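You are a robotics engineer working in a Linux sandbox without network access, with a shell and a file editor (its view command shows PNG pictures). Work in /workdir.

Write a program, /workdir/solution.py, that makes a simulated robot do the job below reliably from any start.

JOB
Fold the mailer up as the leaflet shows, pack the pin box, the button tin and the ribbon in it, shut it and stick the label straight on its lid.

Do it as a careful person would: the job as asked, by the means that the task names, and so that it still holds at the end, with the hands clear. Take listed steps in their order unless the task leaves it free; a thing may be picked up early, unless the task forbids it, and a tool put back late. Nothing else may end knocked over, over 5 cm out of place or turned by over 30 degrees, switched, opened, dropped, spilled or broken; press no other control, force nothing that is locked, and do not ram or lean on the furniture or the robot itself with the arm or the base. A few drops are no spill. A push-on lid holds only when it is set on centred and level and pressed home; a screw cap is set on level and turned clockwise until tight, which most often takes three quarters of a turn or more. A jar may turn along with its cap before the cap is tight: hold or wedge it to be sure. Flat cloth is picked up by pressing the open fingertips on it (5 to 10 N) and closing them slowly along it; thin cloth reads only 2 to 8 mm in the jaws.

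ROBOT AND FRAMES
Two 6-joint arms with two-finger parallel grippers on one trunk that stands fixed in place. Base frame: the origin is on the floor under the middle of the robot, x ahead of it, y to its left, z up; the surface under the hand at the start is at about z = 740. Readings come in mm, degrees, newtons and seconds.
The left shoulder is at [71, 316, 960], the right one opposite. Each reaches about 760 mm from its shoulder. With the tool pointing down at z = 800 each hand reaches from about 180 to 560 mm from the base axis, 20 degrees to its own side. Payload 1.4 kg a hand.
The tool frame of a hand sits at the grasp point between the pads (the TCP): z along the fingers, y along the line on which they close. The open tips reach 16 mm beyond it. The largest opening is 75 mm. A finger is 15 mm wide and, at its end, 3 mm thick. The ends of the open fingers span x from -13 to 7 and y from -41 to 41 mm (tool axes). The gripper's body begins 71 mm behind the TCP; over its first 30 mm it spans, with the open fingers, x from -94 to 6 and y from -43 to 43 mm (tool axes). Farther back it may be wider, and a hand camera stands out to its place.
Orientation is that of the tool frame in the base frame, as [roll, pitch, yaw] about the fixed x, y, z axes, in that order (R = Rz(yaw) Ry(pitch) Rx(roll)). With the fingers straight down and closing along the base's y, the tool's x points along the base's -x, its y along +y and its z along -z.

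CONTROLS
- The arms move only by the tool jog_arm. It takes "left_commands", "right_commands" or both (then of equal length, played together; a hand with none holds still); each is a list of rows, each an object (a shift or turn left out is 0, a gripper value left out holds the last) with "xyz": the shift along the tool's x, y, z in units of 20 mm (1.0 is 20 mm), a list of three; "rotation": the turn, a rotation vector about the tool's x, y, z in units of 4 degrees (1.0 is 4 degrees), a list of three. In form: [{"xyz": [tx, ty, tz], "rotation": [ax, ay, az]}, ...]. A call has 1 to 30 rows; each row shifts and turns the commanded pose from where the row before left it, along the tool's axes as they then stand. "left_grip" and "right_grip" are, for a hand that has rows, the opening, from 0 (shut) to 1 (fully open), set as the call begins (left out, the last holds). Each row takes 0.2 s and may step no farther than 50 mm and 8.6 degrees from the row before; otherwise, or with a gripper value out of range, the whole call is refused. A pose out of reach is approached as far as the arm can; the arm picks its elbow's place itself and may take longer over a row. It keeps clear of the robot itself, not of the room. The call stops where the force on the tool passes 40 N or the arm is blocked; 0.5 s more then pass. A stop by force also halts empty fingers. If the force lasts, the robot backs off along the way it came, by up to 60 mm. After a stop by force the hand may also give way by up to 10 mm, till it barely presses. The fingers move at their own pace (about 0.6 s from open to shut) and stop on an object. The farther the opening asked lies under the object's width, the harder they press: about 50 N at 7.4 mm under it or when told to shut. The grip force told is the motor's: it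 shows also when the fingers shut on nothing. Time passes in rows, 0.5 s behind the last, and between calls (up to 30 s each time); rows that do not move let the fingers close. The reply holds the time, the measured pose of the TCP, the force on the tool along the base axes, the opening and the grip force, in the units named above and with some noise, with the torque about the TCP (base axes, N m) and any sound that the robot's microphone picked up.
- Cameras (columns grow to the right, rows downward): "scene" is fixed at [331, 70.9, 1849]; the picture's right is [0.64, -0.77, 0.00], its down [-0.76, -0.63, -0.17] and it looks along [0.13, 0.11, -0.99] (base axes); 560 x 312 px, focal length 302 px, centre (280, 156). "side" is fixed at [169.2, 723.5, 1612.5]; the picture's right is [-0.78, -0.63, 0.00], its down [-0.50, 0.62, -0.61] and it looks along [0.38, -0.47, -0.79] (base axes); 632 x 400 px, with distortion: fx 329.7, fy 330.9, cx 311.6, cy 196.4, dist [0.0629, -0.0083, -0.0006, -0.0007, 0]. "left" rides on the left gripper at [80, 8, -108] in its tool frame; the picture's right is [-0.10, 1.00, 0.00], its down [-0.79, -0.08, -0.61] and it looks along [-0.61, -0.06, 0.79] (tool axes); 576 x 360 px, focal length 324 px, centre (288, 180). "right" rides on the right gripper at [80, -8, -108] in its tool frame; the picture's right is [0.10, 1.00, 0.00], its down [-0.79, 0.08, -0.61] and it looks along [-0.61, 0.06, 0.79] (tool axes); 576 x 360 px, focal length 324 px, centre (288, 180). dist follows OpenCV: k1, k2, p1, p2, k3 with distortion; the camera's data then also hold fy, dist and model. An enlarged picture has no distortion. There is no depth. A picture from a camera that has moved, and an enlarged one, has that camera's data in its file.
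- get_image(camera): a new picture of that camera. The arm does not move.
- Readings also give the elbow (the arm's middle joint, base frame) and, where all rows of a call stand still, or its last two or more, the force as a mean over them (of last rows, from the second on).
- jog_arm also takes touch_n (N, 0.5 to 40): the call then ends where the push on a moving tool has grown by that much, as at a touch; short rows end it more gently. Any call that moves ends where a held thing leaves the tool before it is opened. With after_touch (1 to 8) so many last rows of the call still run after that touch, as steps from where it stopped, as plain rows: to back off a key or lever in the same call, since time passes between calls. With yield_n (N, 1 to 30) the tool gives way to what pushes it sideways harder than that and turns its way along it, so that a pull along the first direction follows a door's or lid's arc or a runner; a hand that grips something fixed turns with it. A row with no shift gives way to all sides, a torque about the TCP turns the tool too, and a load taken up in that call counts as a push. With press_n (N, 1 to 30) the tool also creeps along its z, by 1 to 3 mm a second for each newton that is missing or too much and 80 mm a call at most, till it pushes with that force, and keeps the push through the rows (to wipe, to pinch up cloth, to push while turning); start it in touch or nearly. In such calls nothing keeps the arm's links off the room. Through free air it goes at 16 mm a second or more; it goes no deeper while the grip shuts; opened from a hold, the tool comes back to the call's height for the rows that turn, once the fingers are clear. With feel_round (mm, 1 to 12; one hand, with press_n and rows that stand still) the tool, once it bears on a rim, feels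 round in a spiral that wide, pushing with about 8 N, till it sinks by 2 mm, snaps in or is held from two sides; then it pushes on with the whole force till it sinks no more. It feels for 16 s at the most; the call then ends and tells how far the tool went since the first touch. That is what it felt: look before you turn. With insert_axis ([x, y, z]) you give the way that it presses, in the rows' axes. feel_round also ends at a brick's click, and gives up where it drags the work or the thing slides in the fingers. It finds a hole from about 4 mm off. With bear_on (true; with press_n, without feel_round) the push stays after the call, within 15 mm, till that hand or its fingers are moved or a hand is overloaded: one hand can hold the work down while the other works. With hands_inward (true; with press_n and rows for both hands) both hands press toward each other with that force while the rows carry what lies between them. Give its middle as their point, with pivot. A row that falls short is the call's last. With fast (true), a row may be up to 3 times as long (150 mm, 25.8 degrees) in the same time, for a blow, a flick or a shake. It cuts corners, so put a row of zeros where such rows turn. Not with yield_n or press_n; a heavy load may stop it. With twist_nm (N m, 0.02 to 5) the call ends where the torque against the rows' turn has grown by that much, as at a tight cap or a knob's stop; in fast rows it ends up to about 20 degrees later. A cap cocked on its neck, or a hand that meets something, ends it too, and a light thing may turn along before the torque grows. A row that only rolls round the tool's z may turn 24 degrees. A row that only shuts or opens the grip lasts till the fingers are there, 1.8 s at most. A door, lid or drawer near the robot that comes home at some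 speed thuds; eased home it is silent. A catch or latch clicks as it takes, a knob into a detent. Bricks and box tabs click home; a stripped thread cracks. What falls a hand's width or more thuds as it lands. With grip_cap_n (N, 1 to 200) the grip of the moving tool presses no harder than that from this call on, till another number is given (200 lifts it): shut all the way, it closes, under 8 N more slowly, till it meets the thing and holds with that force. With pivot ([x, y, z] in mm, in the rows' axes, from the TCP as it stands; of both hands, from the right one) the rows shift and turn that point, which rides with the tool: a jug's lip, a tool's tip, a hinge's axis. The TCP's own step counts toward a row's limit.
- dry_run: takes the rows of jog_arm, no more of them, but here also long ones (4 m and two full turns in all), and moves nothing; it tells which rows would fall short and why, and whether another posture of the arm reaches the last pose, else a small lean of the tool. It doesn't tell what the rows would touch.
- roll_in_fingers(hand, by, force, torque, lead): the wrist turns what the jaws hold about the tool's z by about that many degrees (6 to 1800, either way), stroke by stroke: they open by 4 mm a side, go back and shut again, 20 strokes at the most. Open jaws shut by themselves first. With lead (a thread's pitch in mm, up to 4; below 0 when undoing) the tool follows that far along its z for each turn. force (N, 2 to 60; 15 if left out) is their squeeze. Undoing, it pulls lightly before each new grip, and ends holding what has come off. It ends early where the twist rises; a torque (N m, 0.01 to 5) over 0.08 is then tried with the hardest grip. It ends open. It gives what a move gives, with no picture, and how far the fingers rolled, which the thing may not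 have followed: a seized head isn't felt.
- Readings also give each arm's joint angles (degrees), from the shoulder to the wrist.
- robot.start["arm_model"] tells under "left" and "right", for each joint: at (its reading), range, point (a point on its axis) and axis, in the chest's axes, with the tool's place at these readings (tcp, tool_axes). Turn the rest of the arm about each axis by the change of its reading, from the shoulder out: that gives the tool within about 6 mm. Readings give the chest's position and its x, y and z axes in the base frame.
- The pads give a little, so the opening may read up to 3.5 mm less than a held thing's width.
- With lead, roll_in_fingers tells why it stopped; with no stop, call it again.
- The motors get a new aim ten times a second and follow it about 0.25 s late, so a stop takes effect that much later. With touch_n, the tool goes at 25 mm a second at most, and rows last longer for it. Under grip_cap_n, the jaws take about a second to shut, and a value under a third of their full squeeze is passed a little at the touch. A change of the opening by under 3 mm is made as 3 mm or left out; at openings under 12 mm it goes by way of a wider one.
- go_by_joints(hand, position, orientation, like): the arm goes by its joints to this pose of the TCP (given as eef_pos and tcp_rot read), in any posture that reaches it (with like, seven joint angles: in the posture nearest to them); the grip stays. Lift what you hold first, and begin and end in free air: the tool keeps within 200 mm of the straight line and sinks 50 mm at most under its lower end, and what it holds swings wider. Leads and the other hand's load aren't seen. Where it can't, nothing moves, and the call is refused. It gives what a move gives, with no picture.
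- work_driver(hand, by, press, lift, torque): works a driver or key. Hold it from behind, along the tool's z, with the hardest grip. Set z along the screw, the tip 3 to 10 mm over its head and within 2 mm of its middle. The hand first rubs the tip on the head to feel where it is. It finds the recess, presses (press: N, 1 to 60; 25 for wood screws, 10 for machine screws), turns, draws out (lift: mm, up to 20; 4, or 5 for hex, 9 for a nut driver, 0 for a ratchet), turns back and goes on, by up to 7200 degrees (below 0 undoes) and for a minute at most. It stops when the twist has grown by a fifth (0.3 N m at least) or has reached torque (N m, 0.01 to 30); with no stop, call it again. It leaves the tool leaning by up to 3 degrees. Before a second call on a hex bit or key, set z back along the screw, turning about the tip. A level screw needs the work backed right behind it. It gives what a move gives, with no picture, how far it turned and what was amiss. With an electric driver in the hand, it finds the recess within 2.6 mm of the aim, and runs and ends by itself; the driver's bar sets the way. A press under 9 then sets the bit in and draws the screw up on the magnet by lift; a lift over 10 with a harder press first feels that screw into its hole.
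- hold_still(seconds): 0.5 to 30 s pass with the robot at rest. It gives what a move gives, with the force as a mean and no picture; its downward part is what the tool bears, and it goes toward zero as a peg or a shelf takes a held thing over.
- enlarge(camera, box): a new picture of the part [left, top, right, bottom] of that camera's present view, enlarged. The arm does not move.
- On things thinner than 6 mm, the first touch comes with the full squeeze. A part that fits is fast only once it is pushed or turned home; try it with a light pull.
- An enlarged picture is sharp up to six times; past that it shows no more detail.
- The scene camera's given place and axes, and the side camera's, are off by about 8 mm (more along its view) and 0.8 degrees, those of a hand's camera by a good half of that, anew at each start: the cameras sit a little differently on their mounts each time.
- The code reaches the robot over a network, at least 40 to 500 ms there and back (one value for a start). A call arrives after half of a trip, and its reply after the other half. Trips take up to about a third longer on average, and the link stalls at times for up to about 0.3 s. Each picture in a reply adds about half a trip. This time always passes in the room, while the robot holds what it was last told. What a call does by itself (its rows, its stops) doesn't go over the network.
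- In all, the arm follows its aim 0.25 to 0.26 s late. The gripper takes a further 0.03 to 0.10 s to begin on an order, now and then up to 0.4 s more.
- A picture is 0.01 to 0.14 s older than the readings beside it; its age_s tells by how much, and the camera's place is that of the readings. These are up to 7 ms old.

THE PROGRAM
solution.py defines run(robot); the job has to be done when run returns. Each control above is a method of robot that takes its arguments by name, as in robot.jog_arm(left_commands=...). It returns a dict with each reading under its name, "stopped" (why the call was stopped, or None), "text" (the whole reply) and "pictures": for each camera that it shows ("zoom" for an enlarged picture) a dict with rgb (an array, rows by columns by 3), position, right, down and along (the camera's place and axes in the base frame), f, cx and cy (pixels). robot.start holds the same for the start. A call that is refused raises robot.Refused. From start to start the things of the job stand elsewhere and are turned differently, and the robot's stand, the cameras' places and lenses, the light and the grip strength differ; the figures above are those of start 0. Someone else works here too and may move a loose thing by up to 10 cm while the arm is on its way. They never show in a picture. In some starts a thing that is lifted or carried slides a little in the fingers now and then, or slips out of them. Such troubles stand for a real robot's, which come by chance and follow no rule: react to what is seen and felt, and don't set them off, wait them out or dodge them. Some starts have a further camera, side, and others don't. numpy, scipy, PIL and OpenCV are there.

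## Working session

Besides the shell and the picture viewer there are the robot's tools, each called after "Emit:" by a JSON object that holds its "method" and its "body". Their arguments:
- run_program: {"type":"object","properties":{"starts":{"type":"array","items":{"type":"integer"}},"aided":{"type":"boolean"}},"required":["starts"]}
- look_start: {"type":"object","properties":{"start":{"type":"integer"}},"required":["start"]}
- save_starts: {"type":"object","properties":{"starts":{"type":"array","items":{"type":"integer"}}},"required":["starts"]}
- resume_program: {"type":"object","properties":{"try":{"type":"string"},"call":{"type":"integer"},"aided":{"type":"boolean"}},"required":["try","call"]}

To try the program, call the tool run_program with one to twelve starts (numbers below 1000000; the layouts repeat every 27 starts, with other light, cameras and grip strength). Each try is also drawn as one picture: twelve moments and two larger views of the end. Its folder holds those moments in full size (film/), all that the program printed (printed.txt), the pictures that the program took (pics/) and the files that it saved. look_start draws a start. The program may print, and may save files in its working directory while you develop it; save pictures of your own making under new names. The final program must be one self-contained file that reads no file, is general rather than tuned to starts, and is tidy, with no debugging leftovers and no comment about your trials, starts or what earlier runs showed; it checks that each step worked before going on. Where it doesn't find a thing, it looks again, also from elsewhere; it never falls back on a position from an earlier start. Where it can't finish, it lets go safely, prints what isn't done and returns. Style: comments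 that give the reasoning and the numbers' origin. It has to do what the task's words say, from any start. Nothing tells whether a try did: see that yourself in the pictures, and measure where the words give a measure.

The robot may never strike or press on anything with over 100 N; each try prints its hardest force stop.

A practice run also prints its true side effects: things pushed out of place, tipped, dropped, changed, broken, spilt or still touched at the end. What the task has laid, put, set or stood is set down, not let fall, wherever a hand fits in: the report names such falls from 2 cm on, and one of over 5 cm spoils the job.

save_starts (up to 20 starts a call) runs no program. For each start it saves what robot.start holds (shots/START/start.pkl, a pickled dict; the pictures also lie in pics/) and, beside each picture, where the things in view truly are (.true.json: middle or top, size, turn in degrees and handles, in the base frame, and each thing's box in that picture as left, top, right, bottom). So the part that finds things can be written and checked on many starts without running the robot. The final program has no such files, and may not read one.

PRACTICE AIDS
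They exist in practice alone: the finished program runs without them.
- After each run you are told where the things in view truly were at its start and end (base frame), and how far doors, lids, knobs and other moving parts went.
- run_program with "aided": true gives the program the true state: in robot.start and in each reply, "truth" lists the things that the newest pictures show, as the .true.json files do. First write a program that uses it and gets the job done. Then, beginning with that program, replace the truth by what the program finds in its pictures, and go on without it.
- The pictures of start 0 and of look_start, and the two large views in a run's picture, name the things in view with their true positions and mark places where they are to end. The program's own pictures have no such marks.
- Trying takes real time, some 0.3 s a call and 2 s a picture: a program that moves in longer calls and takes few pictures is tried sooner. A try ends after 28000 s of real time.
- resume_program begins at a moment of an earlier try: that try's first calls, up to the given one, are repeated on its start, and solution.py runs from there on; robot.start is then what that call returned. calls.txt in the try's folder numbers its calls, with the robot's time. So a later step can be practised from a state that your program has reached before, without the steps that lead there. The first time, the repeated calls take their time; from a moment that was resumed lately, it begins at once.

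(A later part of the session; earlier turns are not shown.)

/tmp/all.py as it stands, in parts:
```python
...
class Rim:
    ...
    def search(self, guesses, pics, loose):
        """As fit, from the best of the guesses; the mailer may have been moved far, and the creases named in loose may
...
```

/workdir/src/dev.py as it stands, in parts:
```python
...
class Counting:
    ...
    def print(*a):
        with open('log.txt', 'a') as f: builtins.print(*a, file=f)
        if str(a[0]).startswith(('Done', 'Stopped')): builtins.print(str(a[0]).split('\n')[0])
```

Emit:
{"method": "run_program", "body": {"starts": [100,101,103,109,113,119], "aided": true}}

```text
start 100: the program ran to its end; ended at 2057 s after 934 calls; force stops 1, the hardest at 40 N; side effects: none; picture: runs/084_start100/film.png
truly, at the start (base frame, mm): mailer middle [359.0, 32.0, 741.0], turned -83.0 degrees; pin box middle [530.0, 335.0, 756.0], turned -36.0 degrees; mailer inside top [363.0, 33.0, 743.0], turned -83.0 degrees; button tin middle [478.0, 277.0, 756.0], turned -54.0 degrees; ribbon middle [582.0, 393.0, 756.0], turned -22.0 degrees; label middle [545.0, -230.0, 815.0], turned -114.0 degrees; mailer right front ear middle [295.0, -88.0, 741.0], turned to -0.0 degrees (shut 90.0, open 0.0); mailer front wall middle [281.0, 23.0, 741.0], turned to 0.0 degrees (shut 90.0, open 0.0); mailer right outer wall middle [374.0, -91.0, 741.0], turned to -0.0 degrees (shut 90.0, open 0.0); mailer right wall top middle [378.0, -124.0, 741.0], turned to -0.0 degrees (shut 90.0, open 0.0); mailer right inner wall middle [382.0, -157.0, 741.0], turned to -0.0 degrees (shut 90.0, open 0.0); mailer right back ear middle [450.0, -69.0, 741.0], turned to 0.0 degrees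 (shut 90.0, open 0.0); mailer left front ear middle [268.0, 133.0, 741.0], turned to -0.0 degrees (shut 90.0, open 0.0); mailer back wall middle [438.0, 42.0, 741.0], turned to -0.0 degrees (shut 90.0, open 0.0); mailer left outer wall middle [344.0, 155.0, 741.0], turned to -0.0 degrees (shut 90.0, open 0.0); mailer left wall top middle [340.0, 189.0, 741.0], turned to -0.0 degrees (shut 90.0, open 0.0)
truly, at the end (base frame, mm): mailer middle [402.0, 45.0, 741.0], turned -91.0 degrees; pin box middle [396.0, -4.0, 751.0], turned -5.0 degrees; mailer inside top [406.0, 45.0, 743.0], turned -91.0 degrees; button tin middle [417.0, 48.0, 751.0], turned 28.0 degrees; ribbon middle [420.0, 49.0, 767.0], turned 33.0 degrees; label middle [545.0, -230.0, 815.0], turned -114.0 degrees; mailer right lid wing middle [450.0, -60.0, 850.0], turned to 0.1 degrees (shut 90.0, open 0.0); mailer right wall top middle [400.0, -45.0, 803.0], turned to 80.0 degrees (shut 90.0, open 0.0); mailer left lid wing middle [454.0, 148.0, 850.0], turned to 0.0 degrees (shut 90.0, open 0.0); mailer right outer wall middle [400.0, -49.0, 772.0], turned to 89.6 degrees (shut 90.0, open 0.0); mailer right front ear middle [372.0, -45.0, 771.0], turned to 89.4 degrees (shut 90.0, open 0.0); mailer right inner wall middle [400.0, -42.0, 774.0], turned to 99.2 degrees (shut 90.0, open 0.0); mailer right back ear middle [428.0, -46.0, 771.0], turned to 89.4 degrees (shut 90.0, open 0.0); label feeder middle [584.0, -247.0, 777.0], turned -114.0 degrees; mailer left wall top middle [404.0, 135.0, 803.0], turned to 79.6 degrees (shut 90.0, open 0.0); mailer tuck flap middle [452.0, 44.0, 924.0], turned to 0.4 degrees (shut 90.0, open 0.0)
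truly, parts that move: mailer right front ear turns from 90 (shut) to 0 (open) degrees: -0 at the start, -11.3 to 150 on the way, 89.4 at the end; mailer front wall turns from 90 (shut) to 0 (open) degrees: 0 at the start, 0 to 123 on the way, 89.6 at the end; mailer right outer wall turns from 90 (shut) to 0 (open) degrees: -0 at the start, -0.1 to 90.5 on the way, 89.6 at the end; mailer right wall top turns from 90 (shut) to 0 (open) degrees: -0 at the start, -0 to 81 on the way, 80 at the end; mailer right inner wall turns from 90 (shut) to 0 (open) degrees: -0 at the start, -0 to 136.8 on the way, 99.2 at the end; mailer right back ear turns from 90 (shut) to 0 (open) degrees: 0 at the start, -45.9 to 152.4 on the way, 89.4 at the end; mailer left front ear turns from 90 (shut) to 0 (open) degrees: -0 at the start, -0 to 144 on the way, 89.4 at the end; mailer back wall turns from 90 (shut) to 0 (open) degrees: -0 at the start, -0 to 150.3 on the way, 89.4 at the end
Stopped: the button tin is nowhere to be seen.

start 101: the program ran to its end; ended at 1773 s after 766 calls; force stops 1, the hardest at 40 N; side effects: none; picture: runs/084_start101/film.png
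truly, at the start (base frame, mm): mailer middle [258.0, 156.0, 741.0], turned -104.0 degrees; pin box middle [458.0, 446.0, 756.0], turned 62.0 degrees; mailer inside top [262.0, 155.0, 743.0], turned -104.0 degrees; button tin middle [523.0, 403.0, 756.0], turned 44.0 degrees; ribbon middle [393.0, 489.0, 756.0], turned 76.0 degrees; label middle [415.0, -150.0, 815.0], turned -85.0 degrees; mailer right back ear middle [307.0, 29.0, 741.0], turned to 0.0 degrees (shut 90.0, open 0.0); mailer right wall top middle [220.0, 3.0, 741.0], turned to -0.0 degrees (shut 90.0, open 0.0); mailer right outer wall middle [228.0, 36.0, 741.0], turned to -0.0 degrees (shut 90.0, open 0.0); mailer right inner wall middle [212.0, -29.0, 741.0], turned to -0.0 degrees (shut 90.0, open 0.0); mailer right lid wing middle [385.0, 17.0, 741.0], turned to 0.0 degrees (shut 90.0, open 0.0); mailer right front ear middle [155.0, 67.0, 741.0], turned to -0.0 degrees (shut 90.0, open 0.0); mailer back wall middle [335.0, 137.0, 741.0], turned to -0.0 degrees (shut 90.0, open 0.0); mailer lid middle [411.0, 118.0, 741.0], turned to -0.0 degrees (shut 90.0, open 0.0); mailer front wall middle [181.0, 176.0, 741.0], turned to 0.0 degrees (shut 90.0, open 0.0); label feeder middle [458.0, -147.0, 777.0], turned -85.0 degrees
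truly, at the end (base frame, mm): mailer middle [432.0, 161.0, 741.0], turned -89.0 degrees; pin box middle [458.0, 446.0, 756.0], turned 62.0 degrees; mailer inside top [436.0, 161.0, 743.0], turned -89.0 degrees; button tin middle [523.0, 403.0, 756.0], turned 44.0 degrees; ribbon middle [393.0, 489.0, 756.0], turned 76.0 degrees; label middle [415.0, -150.0, 815.0], turned -85.0 degrees; mailer left inner wall middle [429.0, 331.0, 770.0], turned to 73.4 degrees (shut 90.0, open 0.0); mailer left lid wing middle [499.0, 267.0, 848.0], turned to 3.9 degrees (shut 90.0, open 0.0); parts board middle [458.0, 446.0, 744.0], turned 56.0 degrees; mailer left front ear middle [387.0, 252.0, 777.0], turned to 86.4 degrees (shut 90.0, open 0.0); mailer left wall top middle [430.0, 319.0, 742.0], turned to 0.4 degrees (shut 90.0, open 0.0); label feeder middle [458.0, -147.0, 777.0], turned -85.0 degrees; mailer left outer wall middle [430.0, 285.0, 742.0], turned to 0.2 degrees (shut 90.0, open 0.0); mailer left back ear middle [464.0, 252.0, 774.0], turned to 89.5 degrees (shut 90.0, open 0.0); mailer tuck flap middle [517.0, 163.0, 921.0], turned to 0.0 degrees (shut 90.0, open 0.0); mailer lid middle [502.0, 162.0, 848.0], turned to -0.2 degrees (shut 90.0, open 0.0)
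truly, parts that move: mailer right back ear turns from 90 (shut) to 0 (open) degrees: 0 at the start, -5.5 to 145.3 on the way, 86 at the end; mailer right wall top turns from 90 (shut) to 0 (open) degrees: -0 at the start, -0.5 to 1.2 on the way, -0.3 at the end; mailer right outer wall turns from 90 (shut) to 0 (open) degrees: -0 at the start, -0.1 to 1.5 on the way, 0.2 at the end; mailer right inner wall turns from 90 (shut) to 0 (open) degrees: -0 at the start, -0 to 53.8 on the way, 23.2 at the end; mailer right lid wing turns from 90 (shut) to 0 (open) degrees: 0 at the start, 0 to 0.3 on the way, 0.2 at the end; mailer right front ear turns from 90 (shut) to 0 (open) degrees: -0 at the start, -0 to 149.9 on the way, 88.5 at the end; mailer back wall turns from 90 (shut) to 0 (open) degrees: -0 at the start, -0 to 148.4 on the way, 78.9 at the end; mailer lid turns from 90 (shut) to 0 (open) degrees: -0 at the start, -1.8 to 1.3 on the way, -0.2 at the end
Stopped: could not raise the left side (it did not stay).

start 103: the program ran to its end; ended at 1571 s after 960 calls; force stops 1, the hardest at 40 N; side effects: none; picture: runs/084_start103/film.png
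truly, at the start (base frame, mm): mailer middle [450.0, -38.0, 741.0], turned -134.0 degrees; pin box middle [692.0, 272.0, 756.0], turned -124.0 degrees; mailer inside top [453.0, -41.0, 743.0], turned -134.0 degrees; button tin middle [632.0, 323.0, 756.0], turned -142.0 degrees; ribbon middle [751.0, 222.0, 756.0], turned -110.0 degrees; label middle [464.0, -360.0, 815.0], turned -112.0 degrees; mailer right wall top middle [339.0, -151.0, 741.0], turned to -0.0 degrees (shut 90.0, open 0.0); mailer right outer wall middle [363.0, -127.0, 741.0], turned to -0.0 degrees (shut 90.0, open 0.0); mailer right front ear middle [316.0, -63.0, 741.0], turned to -0.0 degrees (shut 90.0, open 0.0); mailer right inner wall middle [316.0, -174.0, 741.0], turned to -0.0 degrees (shut 90.0, open 0.0); mailer left front ear middle [472.0, 96.0, 741.0], turned to -0.0 degrees (shut 90.0, open 0.0); mailer right back ear middle [427.0, -172.0, 741.0], turned to 0.0 degrees (shut 90.0, open 0.0); mailer front wall middle [393.0, 17.0, 741.0], turned to 0.0 degrees (shut 90.0, open 0.0); mailer back wall middle [507.0, -94.0, 741.0], turned to -0.0 degrees (shut 90.0, open 0.0); mailer left outer wall middle [537.0, 50.0, 741.0], turned to -0.0 degrees (shut 90.0, open 0.0); mailer right lid wing middle [489.0, -223.0, 741.0], turned to 0.0 degrees (shut 90.0, open 0.0)
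truly, at the end (base frame, mm): mailer middle [448.0, 152.0, 741.0], turned -92.0 degrees; pin box middle [438.0, 101.0, 751.0], turned 173.0 degrees; mailer inside top [452.0, 152.0, 743.0], turned -92.0 degrees; button tin middle [464.0, 152.0, 751.0], turned -86.0 degrees; ribbon middle [751.0, 222.0, 756.0], turned -110.0 degrees; label middle [464.0, -360.0, 815.0], turned -112.0 degrees; mailer left lid wing middle [502.0, 255.0, 850.0], turned to 0.0 degrees (shut 90.0, open 0.0); mailer left wall top middle [451.0, 243.0, 803.0], turned to 80.5 degrees (shut 90.0, open 0.0); mailer left front ear middle [423.0, 243.0, 771.0], turned to 89.4 degrees (shut 90.0, open 0.0); mailer left outer wall middle [451.0, 246.0, 772.0], turned to 89.6 degrees (shut 90.0, open 0.0); label feeder middle [504.0, -376.0, 777.0], turned -112.0 degrees; mailer left inner wall middle [451.0, 239.0, 774.0], turned to 98.8 degrees (shut 90.0, open 0.0); mailer left back ear middle [479.0, 242.0, 771.0], turned to 89.4 degrees (shut 90.0, open 0.0); mailer tuck flap middle [499.0, 151.0, 924.0], turned to -0.0 degrees (shut 90.0, open 0.0); mailer lid middle [498.0, 151.0, 850.0], turned to -0.2 degrees (shut 90.0, open 0.0); mailer front wall middle [399.0, 154.0, 772.0], turned to 89.7 degrees (shut 90.0, open 0.0)
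truly, parts that move: mailer right wall top turns from 90 (shut) to 0 (open) degrees: -0 at the start, -0 to 79.5 on the way, 79.1 at the end; mailer right outer wall turns from 90 (shut) to 0 (open) degrees: -0 at the start, -0.1 to 90.5 on the way, 89.6 at the end; mailer right front ear turns from 90 (shut) to 0 (open) degrees: -0 at the start, -28.8 to 142.6 on the way, 89.4 at the end; mailer right inner wall turns from 90 (shut) to 0 (open) degrees: -0 at the start, -0 to 135.5 on the way, 100.1 at the end; mailer left front ear turns from 90 (shut) to 0 (open) degrees: -0 at the start, -0 to 145.6 on the way, 89.4 at the end; mailer right back ear turns from 90 (shut) to 0 (open) degrees: 0 at the start, -48.6 to 145.4 on the way, 89.4 at the end; mailer front wall turns from 90 (shut) to 0 (open) degrees: 0 at the start, 0 to 128.7 on the way, 89.7 at the end; mailer back wall turns from 90 (shut) to 0 (open) degrees: -0 at the start, -0 to 151.3 on the way, 89.4 at the end
Stopped: the pin box is nowhere to be seen.

start 109: the program ran to its end; ended at 2026 s after 1016 calls; force stops 0; side effects: none; picture: runs/084_start109/film.png
truly, at the start (base frame, mm): mailer middle [318.0, -38.0, 741.0], turned -77.0 degrees; pin box middle [526.0, 271.0, 756.0], turned 11.0 degrees; mailer inside top [322.0, -38.0, 743.0], turned -77.0 degrees; button tin middle [533.0, 193.0, 756.0], turned -7.0 degrees; ribbon middle [519.0, 349.0, 756.0], turned 25.0 degrees; label middle [453.0, -290.0, 815.0], turned -70.0 degrees; mailer left inner wall middle [275.0, 147.0, 741.0], turned to -0.0 degrees (shut 90.0, open 0.0); mailer left wall top middle [282.0, 115.0, 741.0], turned to -0.0 degrees (shut 90.0, open 0.0); mailer front wall middle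 [241.0, -57.0, 741.0], turned to 0.0 degrees (shut 90.0, open 0.0); mailer left back ear middle [369.0, 88.0, 741.0], turned to 0.0 degrees (shut 90.0, open 0.0); mailer left outer wall middle [290.0, 82.0, 741.0], turned to -0.0 degrees (shut 90.0, open 0.0); mailer right front ear middle [268.0, -165.0, 741.0], turned to -0.0 degrees (shut 90.0, open 0.0); mailer left lid wing middle [448.0, 99.0, 741.0], turned to 0.0 degrees (shut 90.0, open 0.0); mailer right outer wall middle [347.0, -159.0, 741.0], turned to -0.0 degrees (shut 90.0, open 0.0); mailer left front ear middle [217.0, 52.0, 741.0], turned to -0.0 degrees (shut 90.0, open 0.0); mailer back wall middle [396.0, -20.0, 741.0], turned to -0.0 degrees (shut 90.0, open 0.0)
truly, at the end (base frame, mm): mailer middle [408.0, 169.0, 741.0], turned -89.0 degrees; pin box middle [403.0, 121.0, 751.0], turned 176.0 degrees; mailer inside top [412.0, 169.0, 743.0], turned -89.0 degrees; button tin middle [427.0, 170.0, 751.0], turned 97.0 degrees; ribbon middle [519.0, 349.0, 756.0], turned 25.0 degrees; label middle [453.0, -290.0, 815.0], turned -70.0 degrees; mailer left lid wing middle [458.0, 274.0, 850.0], turned to -0.9 degrees (shut 90.0, open 0.0); mailer left wall top middle [407.0, 259.0, 803.0], turned to 84.0 degrees (shut 90.0, open 0.0); mailer left front ear middle [380.0, 259.0, 770.0], turned to 89.4 degrees (shut 90.0, open 0.0); mailer left outer wall middle [407.0, 263.0, 772.0], turned to 89.6 degrees (shut 90.0, open 0.0); mailer left inner wall middle [407.0, 256.0, 774.0], turned to 95.3 degrees (shut 90.0, open 0.0); label feeder middle [493.0, -275.0, 777.0], turned -70.0 degrees; mailer tuck flap middle [460.0, 170.0, 924.0], turned to 0.1 degrees (shut 90.0, open 0.0); mailer left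 back ear middle [435.0, 260.0, 771.0], turned to 89.4 degrees (shut 90.0, open 0.0); mailer lid middle [459.0, 170.0, 850.0], turned to -0.7 degrees (shut 90.0, open 0.0); mailer front wall middle [359.0, 169.0, 772.0], turned to 90.1 degrees (shut 90.0, open 0.0)
truly, parts that move: mailer left inner wall turns from 90 (shut) to 0 (open) degrees: -0 at the start, -0 to 138.3 on the way, 95.3 at the end; mailer left wall top turns from 90 (shut) to 0 (open) degrees: -0 at the start, -0 to 84.4 on the way, 84 at the end; mailer front wall turns from 90 (shut) to 0 (open) degrees: 0 at the start, 0 to 129.3 on the way, 90.1 at the end; mailer left back ear turns from 90 (shut) to 0 (open) degrees: 0 at the start, -45.6 to 142.7 on the way, 89.4 at the end; mailer left outer wall turns from 90 (shut) to 0 (open) degrees: -0 at the start, -0.1 to 90.4 on the way, 89.6 at the end; mailer right front ear turns from 90 (shut) to 0 (open) degrees: -0 at the start, -0 to 144.7 on the way, 89.4 at the end; mailer left lid wing turns from 90 (shut) to 0 (open) degrees: 0 at the start, -1 to 13.8 on the way, -0.9 at the end; mailer right outer wall turns from 90 (shut) to 0 (open) degrees: -0 at the start, -0.1 to 90.5 on the way, 89.6 at the end
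Stopped: the button tin is nowhere to be seen.

start 113: the program ran to its end; ended at 1307 s after 755 calls; force stops 0; side effects: none; picture: runs/084_start113/film.png
truly, at the start (base frame, mm): mailer middle [362.0, 95.0, 741.0], turned -105.0 degrees; pin box middle [592.0, 403.0, 756.0], turned 53.0 degrees; mailer inside top [366.0, 94.0, 743.0], turned -105.0 degrees; button tin middle [649.0, 350.0, 756.0], turned 35.0 degrees; ribbon middle [535.0, 456.0, 756.0], turned 67.0 degrees; label middle [527.0, -161.0, 815.0], turned -96.0 degrees; mailer right wall top middle [320.0, -57.0, 741.0], turned to -0.0 degrees (shut 90.0, open 0.0); mailer right front ear middle [257.0, 8.0, 741.0], turned to -0.0 degrees (shut 90.0, open 0.0); mailer right outer wall middle [329.0, -25.0, 741.0], turned to -0.0 degrees (shut 90.0, open 0.0); mailer right inner wall middle [311.0, -89.0, 741.0], turned to -0.0 degrees (shut 90.0, open 0.0); mailer right back ear middle [408.0, -33.0, 741.0], turned to 0.0 degrees (shut 90.0, open 0.0); mailer front wall middle [286.0, 116.0, 741.0], turned to -0.0 degrees (shut 90.0, open 0.0); mailer left front ear middle [317.0, 223.0, 741.0], turned to -0.0 degrees (shut 90.0, open 0.0); mailer left inner wall middle [413.0, 279.0, 741.0], turned to -0.0 degrees (shut 90.0, open 0.0); mailer left wall top middle [404.0, 247.0, 741.0], turned to -0.0 degrees (shut 90.0, open 0.0); mailer back wall middle [439.0, 74.0, 741.0], turned to -0.0 degrees (shut 90.0, open 0.0)
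truly, at the end (base frame, mm): mailer middle [414.0, 178.0, 741.0], turned -87.0 degrees; pin box middle [592.0, 403.0, 756.0], turned 53.0 degrees; mailer inside top [418.0, 178.0, 743.0], turned -87.0 degrees; button tin middle [649.0, 350.0, 756.0], turned 35.0 degrees; ribbon middle [535.0, 456.0, 756.0], turned 67.0 degrees; label middle [527.0, -161.0, 815.0], turned -96.0 degrees; mailer left inner wall middle [406.0, 326.0, 820.0], turned to 23.2 degrees (shut 90.0, open 0.0); mailer left wall top middle [406.0, 314.0, 790.0], turned to 0.2 degrees (shut 90.0, open 0.0); mailer left lid wing middle [475.0, 286.0, 848.0], turned to 1.3 degrees (shut 90.0, open 0.0); mailer left front ear middle [374.0, 265.0, 774.0], turned to 91.3 degrees (shut 90.0, open 0.0); mailer left outer wall middle [407.0, 292.0, 764.0], turned to 48.1 degrees (shut 90.0, open 0.0); mailer left back ear middle [442.0, 271.0, 774.0], turned to 85.2 degrees (shut 90.0, open 0.0); mailer tuck flap middle [494.0, 182.0, 921.0], turned to 0.3 degrees (shut 90.0, open 0.0); label feeder middle [569.0, -166.0, 777.0], turned -96.0 degrees; mailer lid middle [481.0, 182.0, 848.0], turned to 0.0 degrees (shut 90.0, open 0.0); mailer front wall middle [358.0, 175.0, 771.0], turned to 77.6 degrees (shut 90.0, open 0.0)
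truly, parts that move: mailer right wall top turns from 90 (shut) to 0 (open) degrees: -0 at the start, -0 to 2.5 on the way, 2.4 at the end; mailer right front ear turns from 90 (shut) to 0 (open) degrees: -0 at the start, -0 to 141.8 on the way, 66.9 at the end; mailer right outer wall turns from 90 (shut) to 0 (open) degrees: -0 at the start, -0.1 to 3.5 on the way, 3 at the end; mailer right inner wall turns from 90 (shut) to 0 (open) degrees: -0 at the start, -0 to 66.4 on the way, 61.6 at the end; mailer right back ear turns from 90 (shut) to 0 (open) degrees: 0 at the start, -11.4 to 137.9 on the way, 81.5 at the end; mailer front wall turns from 90 (shut) to 0 (open) degrees: -0 at the start, -0 to 132.4 on the way, 77.6 at the end; mailer left front ear turns from 90 (shut) to 0 (open) degrees: -0 at the start, -33.8 to 155.3 on the way, 91.3 at the end; mailer left inner wall turns from 90 (shut) to 0 (open) degrees: -0 at the start, -0 to 52 on the way, 23.2 at the end
Stopped: could not raise the right side (it did not stay).

start 119: the program ran to its end; ended at 377 s after 183 calls; force stops 0; side effects: none; picture: runs/084_start119/film.png
truly, at the start (base frame, mm): mailer middle [420.0, 94.0, 741.0], turned -68.0 degrees; pin box middle [541.0, 493.0, 756.0], turned -27.0 degrees; mailer inside top [423.0, 95.0, 743.0], turned -68.0 degrees; button tin middle [499.0, 427.0, 756.0], turned -45.0 degrees; ribbon middle [583.0, 558.0, 756.0], turned -13.0 degrees; label middle [607.0, -64.0, 815.0], turned -55.0 degrees; mailer right inner wall middle [490.0, -83.0, 741.0], turned to -0.0 degrees (shut 90.0, open 0.0); mailer right front ear middle [388.0, -38.0, 741.0], turned to -0.0 degrees (shut 90.0, open 0.0); mailer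 left inner wall middle [349.0, 271.0, 741.0], turned to -0.0 degrees (shut 90.0, open 0.0); mailer right wall top middle [478.0, -53.0, 741.0], turned to -0.0 degrees (shut 90.0, open 0.0); mailer right outer wall middle [465.0, -21.0, 741.0], turned to -0.0 degrees (shut 90.0, open 0.0); mailer left wall top middle [361.0, 241.0, 741.0], turned to -0.0 degrees (shut 90.0, open 0.0); parts board middle [541.0, 493.0, 744.0], turned -33.0 degrees
truly, at the end (base frame, mm): mailer middle [420.0, 94.0, 741.0], turned -68.0 degrees; pin box middle [541.0, 493.0, 756.0], turned -27.0 degrees; mailer inside top [423.0, 95.0, 743.0], turned -68.0 degrees; button tin middle [499.0, 427.0, 756.0], turned -45.0 degrees; ribbon middle [583.0, 558.0, 756.0], turned -13.0 degrees; label middle [607.0, -64.0, 815.0], turned -55.0 degrees; mailer left inner wall middle [349.0, 271.0, 741.0], turned to -0.0 degrees (shut 90.0, open 0.0); mailer left wall top middle [361.0, 241.0, 741.0], turned to -0.0 degrees (shut 90.0, open 0.0); mailer left outer wall middle [374.0, 209.0, 741.0], turned to -0.0 degrees (shut 90.0, open 0.0); mailer left back ear middle [451.0, 226.0, 741.0], turned to 0.0 degrees (shut 90.0, open 0.0); parts board middle [541.0, 493.0, 744.0], turned -33.0 degrees; mailer left front ear middle [306.0, 169.0, 741.0], turned to -0.0 degrees (shut 90.0, open 0.0); mailer left lid wing middle [527.0, 249.0, 741.0], turned to 0.0 degrees (shut 90.0, open 0.0); mailer right inner wall middle [490.0, -83.0, 741.0], turned to -0.0 degrees (shut 90.0, open 0.0); mailer right front ear middle [388.0, -38.0, 741.0], turned to -0.0 degrees (shut 90.0, open 0.0); mailer right wall top middle [478.0, -53.0, 741.0], turned to -0.0 degrees (shut 90.0, open 0.0)
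truly, parts that move: mailer right inner wall turns from 90 (shut) to 0 (open) degrees: -0 at the start, -0 to -0 on the way, -0 at the end; mailer right front ear turns from 90 (shut) to 0 (open) degrees: -0 at the start, -0 to -0 on the way, -0 at the end; mailer left inner wall turns from 90 (shut) to 0 (open) degrees: -0 at the start, -0 to -0 on the way, -0 at the end; mailer right wall top turns from 90 (shut) to 0 (open) degrees: -0 at the start, -0 to -0 on the way, -0 at the end; mailer right outer wall turns from 90 (shut) to 0 (open) degrees: -0 at the start, -0 to -0 on the way, -0 at the end; mailer left wall top turns from 90 (shut) to 0 (open) degrees: -0 at the start, -0 to -0 on the way, -0 at the end; mailer left outer wall turns from 90 (shut) to 0 (open) degrees: -0 at the start, -0 to -0 on the way, -0 at the end; mailer left back ear turns from 90 (shut) to 0 (open) degrees: 0 at the start, 0 to 0 on the way, 0 at the end
Stopped: the views of the flat mailer do not agree.
```

```bash
cd /workdir; for d in runs/084_*; do echo $d $(grep -E "^==" $d/log.txt | tail -1); done; cat runs/084_start119/log.txt; grep -h calibrated runs/084_*/log.txt
```

```text
runs/084_start100 == pack the ribbon #0 call 841 real 2359 cpu 249
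runs/084_start101 == raise the left side #3 call 738 real 2162 cpu 350
runs/084_start103 == pack the button tin #0 call 853 real 2002 cpu 222
runs/084_start109 == pack the button tin #0 call 872 real 2303 cpu 144
runs/084_start113 == raise the right side #3 call 724 real 1603 cpu 145
runs/084_start119
calibrated True [413.1 106.6] -66.4 2.6
calibrated True [413.3 107.2] -66.5 2.65
calibrated True [413.4 106.9] -66.4 2.59
Stopped: the views of the flat mailer do not agree.
Not done: fold up the back wall, lift the right inner wall, lift the left inner wall, fold up the front wall, fold in the right front ear, fold in the right back ear, fold in the left front ear, fold in the left back ear, raise the left side, raise the right side, roll the right inner wall over, roll the left inner wall over, pack the pin box, pack the button tin, pack the ribbon, fold the right lid wing, fold the left lid wing, fold the tuck flap, shut the lid, lay the label on the lid, stick the label down straight
calibrated True [357.5  32.8] -83.1 0.99
calibrated True [252.2 158.1] -104.2 0.85
calibrated True [446.  -32.8] -133.5 1.02
calibrated True [303.7 -40.2] -76.8 0.97
calibrated True [365.2  86.5] -107.1 2.2
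calibrated True [413.1 106.6] -66.4 2.6
calibrated True [413.3 107.2] -66.5 2.65
calibrated True [413.4 106.9] -66.4 2.59
```

```bash
cd /workdir
cat > ov <<'E'
#!/usr/bin/env python3
import sys,glob,re
AB=[('lift the ','^'),('fold up the back wall','B'),('fold up the front wall','F'),('fold in the ',''),('right ','r'),('left ','l'),('back ear','be'),('front ear','fe'),('raise the ','up.'),('side',''),('roll the ','roll.'),('inner wall over',''),('inner wall','I'),('pack the ',''),('button ',''),(' box',''),('fold the ',''),('lid wing','w'),('tuck ',''),(' the lid',''),('lay the label on','lay'),('stick the label down straight','press')]
for f in sorted(glob.glob(f'/workdir/runs/{sys.argv[1]}*/log.txt')):
    out=[]; last=''
    for l in open(f):
        if l.startswith('=='):
            w=l[3:l.index('#')].strip()
            for a,b in AB: w=w.replace(a,b)
            m=re.search(r' B=(\d+)',last)
            out.append(w+(f'[B{m[1]}]' if m and w.startswith('roll.r') else ''))
        elif '* move' in l: out.append('>')
        elif 'staged' in l: out.append('s')
        elif 'TROUBLE' in l: out.append('!('+l.split('TROUBLE')[1].strip()[:36]+')')
        elif re.search(r'the force|out of reach|blocked|thud',l): out.append('!!'+l.strip()[:60])
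        elif l.startswith(('Done','Stopped')): out.append(l.strip()[:70 if l[0]=='S' else 4])
        elif l.startswith('  <') and '|' in l: last=l
        elif l.startswith('calibrated'): out.append('c'+l.split()[-1])
    print(f.split('/')[-2][9:],' '.join(out).replace(' >','>'))
E
chmod +x ov; ./ov 084; cat > lf <<'E'
#!/bin/sh
# lf NNN_startS from to : compact log between patterns
W=250 /workdir/lg $1 "$2" | sed -n "1,/${3:-NEVER}/p" | grep -vE "^ <[0-9]+> [0-9.]+ at [^|]*$|^k[0-9][0-9] |^Not done" | sed -E "s/ err [-0-9. ]*\|/ |/; s/ heard:.*//; s/\.[0-9]([] ,])/\1/g; s/ (${X:-none})=[-0-9()]*//g" | cut -c1-${W:-160}
E
chmod +x lf; X='[rl][fb]e' ./lf 084_start101 "raise the left side #0" "#2"; X='[rl][fb]e' ./lf 084_start113 "raise the left side #0" "side #2"; for s in 100 103 109; do X='[rl][fb]e' ./lf 084_start$s "raise the left side #0" "== roll" | grep -E "toward|^ \["; done
```

```text
100 c0.99 ^rbe B> B B ^rI>> ^lI ^rfe F F>> F B rfe> rbe> lfe lbe up.l up.r roll.r[B82] roll.l !!(731) stopped in row 4 (left hand): the force on the tool pa pin tin ribbon Stopped: the button tin is nowhere to be seen.
101 c0.85 ^rbe B>>>> B>> ^rI ^lI> ^rfe F> !!(345) stopped in row 3 (right hand): the force on the tool p !(an arm was stopped on its way) F B B rfe> !(the right arm cannot reach its work) rfe> !(the right arm cannot reach its work) rfe> rbe> lfe> lbe up.l up.l up.l up.l Stopped: could not raise the left side (it did not stay).
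103 c1.02 ^rbe B B B>>> B>> ^rI ^lI ^rfe F B rfe> rbe lfe lbe up.l up.r> roll.r[B81] roll.l !!(695) stopped in row 10 (left hand): the force on the tool p pin s s pin tin Stopped: the pin box is nowhere to be seen.
109 c0.97 ^rbe B B>>> ^rI ^lI ^rfe F> F> B rfe> rbe> lfe> lbe> up.l up.r> roll.r[B79]> roll.l pin s s pin tin Stopped: the button tin is nowhere to be seen.
113 c2.2 ^rbe B>>>> B B B> ^rI ^lI> ^rfe F F B> rfe rbe> lfe> lbe up.l up.r up.r up.r up.r Stopped: could not raise the right side (it did not stay).
119 c2.6 c2.65 c2.59 Stopped: the views of the flat mailer do not agree.
== raise the left side #0 call 644
 here 10 free 4 best inf after 39
 * 10 left -1 {toward: -30, tilt: 49, roll: -30} things:2 card:4
 * 10 right 1 {u: 45, tilt: 42} 
 [667] [98 0 43] tip [88 -7 43] w 0 f [0 -0 2]: F=89 LI=68 lw=4 | M 0 1 -0 
 <677> 0.30 at [427 163] -89 | F=64 B=77 RI=23 LI=64(67) lw=4
== raise the left side #1 call 677
 here 9 free 4 best inf after 39
 * 9 left -1 {toward: -30, tilt: 49, roll: -30} things:3 card:4
 * 9 right 1 {u: 45, tilt: 42} 
 [696] [98 0 43] tip [87 -6 44] w 0 f [-0 -0 0]: F=89 LI=70 lw=4 | M 0 0 -0 
 <706> 0.31 at [427 163] -89 | F=63 B=77 RI=23 LI=69 lw=4
== raise the left side #2 call 706
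== raise the left side #0 call 598
 * 3 left -1 {toward: -15, tilt: 55, roll: -90} reach:10 card:5
 * 3 right 1 {u: 45, tilt: 42} 
 [619] [98 -0 43] tip [91 -2 49] w 0 f [-1 -0 -1]: F=88 LO=90 LI=23 | M 5 5 -1 
 <629> 0.67 at [425 160] -91 | F=78 B=80 LO=49 RI=20 LI=22
== raise the right side #0 call 630
 * 10 right 1 {toward: -15, tilt: 49, roll: -30} things:6 card:1
 * 10 left -1 {u: 55, tilt: 34} card:9
 [653] [98 0 43] tip [85 -3 50] w 0 f [1 -0 2]: F=90 RO=3 LO=48 RT=2 RI=61 | M -3 1 1 
 <663> 0.68 at [425 166] -89 | F=78 B=80 RO=4 LO=48 RI=61 LI=23
== raise the right side #1 call 663
 * 12 right 1 {toward: -15, tilt: 49, roll: -30} things:2 card:-1
 * 12 left -1 {u: 55, tilt: 34} card:9
 [684] [98 -0 43] tip [82 -2 53] w 0 f [1 -0 1 ]: F=90 RO=4 LO=48 RT=2 RI=64 | M 1 -0 -0 
 <694> 0.68 at [424 167] -89 | F=78 B=80 RO=4 LO=48 RI=62 LI=23
== raise the right side #2 call 694
 * 4 left -1 {toward: 0, tilt: 55, roll: -90} things:5 card:2
 [601] [96 -0 43] tip [90 0 50] w 0 f [-1 0 -1]: F=87 LO=87 LI=24 | M 7 2 -0 
 * 5 right 1 {toward: -15, tilt: 55, roll: -90} things:7 card:4
 [634] [98 -0 43] tip [94 -4 40] w 0 f [0 -0 0]: F=90 RO=89 LO=47 RI=25 | M -2 0 1 
 * 5 left -1 {toward: 0, tilt: 55, roll: -90} card:-0
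 [561] [96 -0 43] tip [95 -0 37] w 0 f [-2 -0 0]: F=90 LO=88 LI=23 | M -0 -0 -0 
 * 9 right 1 {toward: 0, tilt: 55, roll: -90} card:-1
 [611] [96 0 43] tip [93 -0 47] w 0 f [-1 -0 -0]: F=90 RO=90 LO=46 RI=23 | M -1 0 1 
 * 4 left -1 {toward: 0, tilt: 55, roll: -90} things:5 card:2
 [577] [96 0 43] tip [93 -1 42] w 0 f [-0 -0 1]: F=89 LO=88 LI=23 | M 3 1 -0 
 * 8 right 1 {toward: 0, tilt: 55, roll: -90} card:1
 [626] [96 0 43] tip [92 -1 46 ] w 0 f [-0 -0 0]: F=90 RO=89 LO=46 RI=24 | M -3 -0 1 
```

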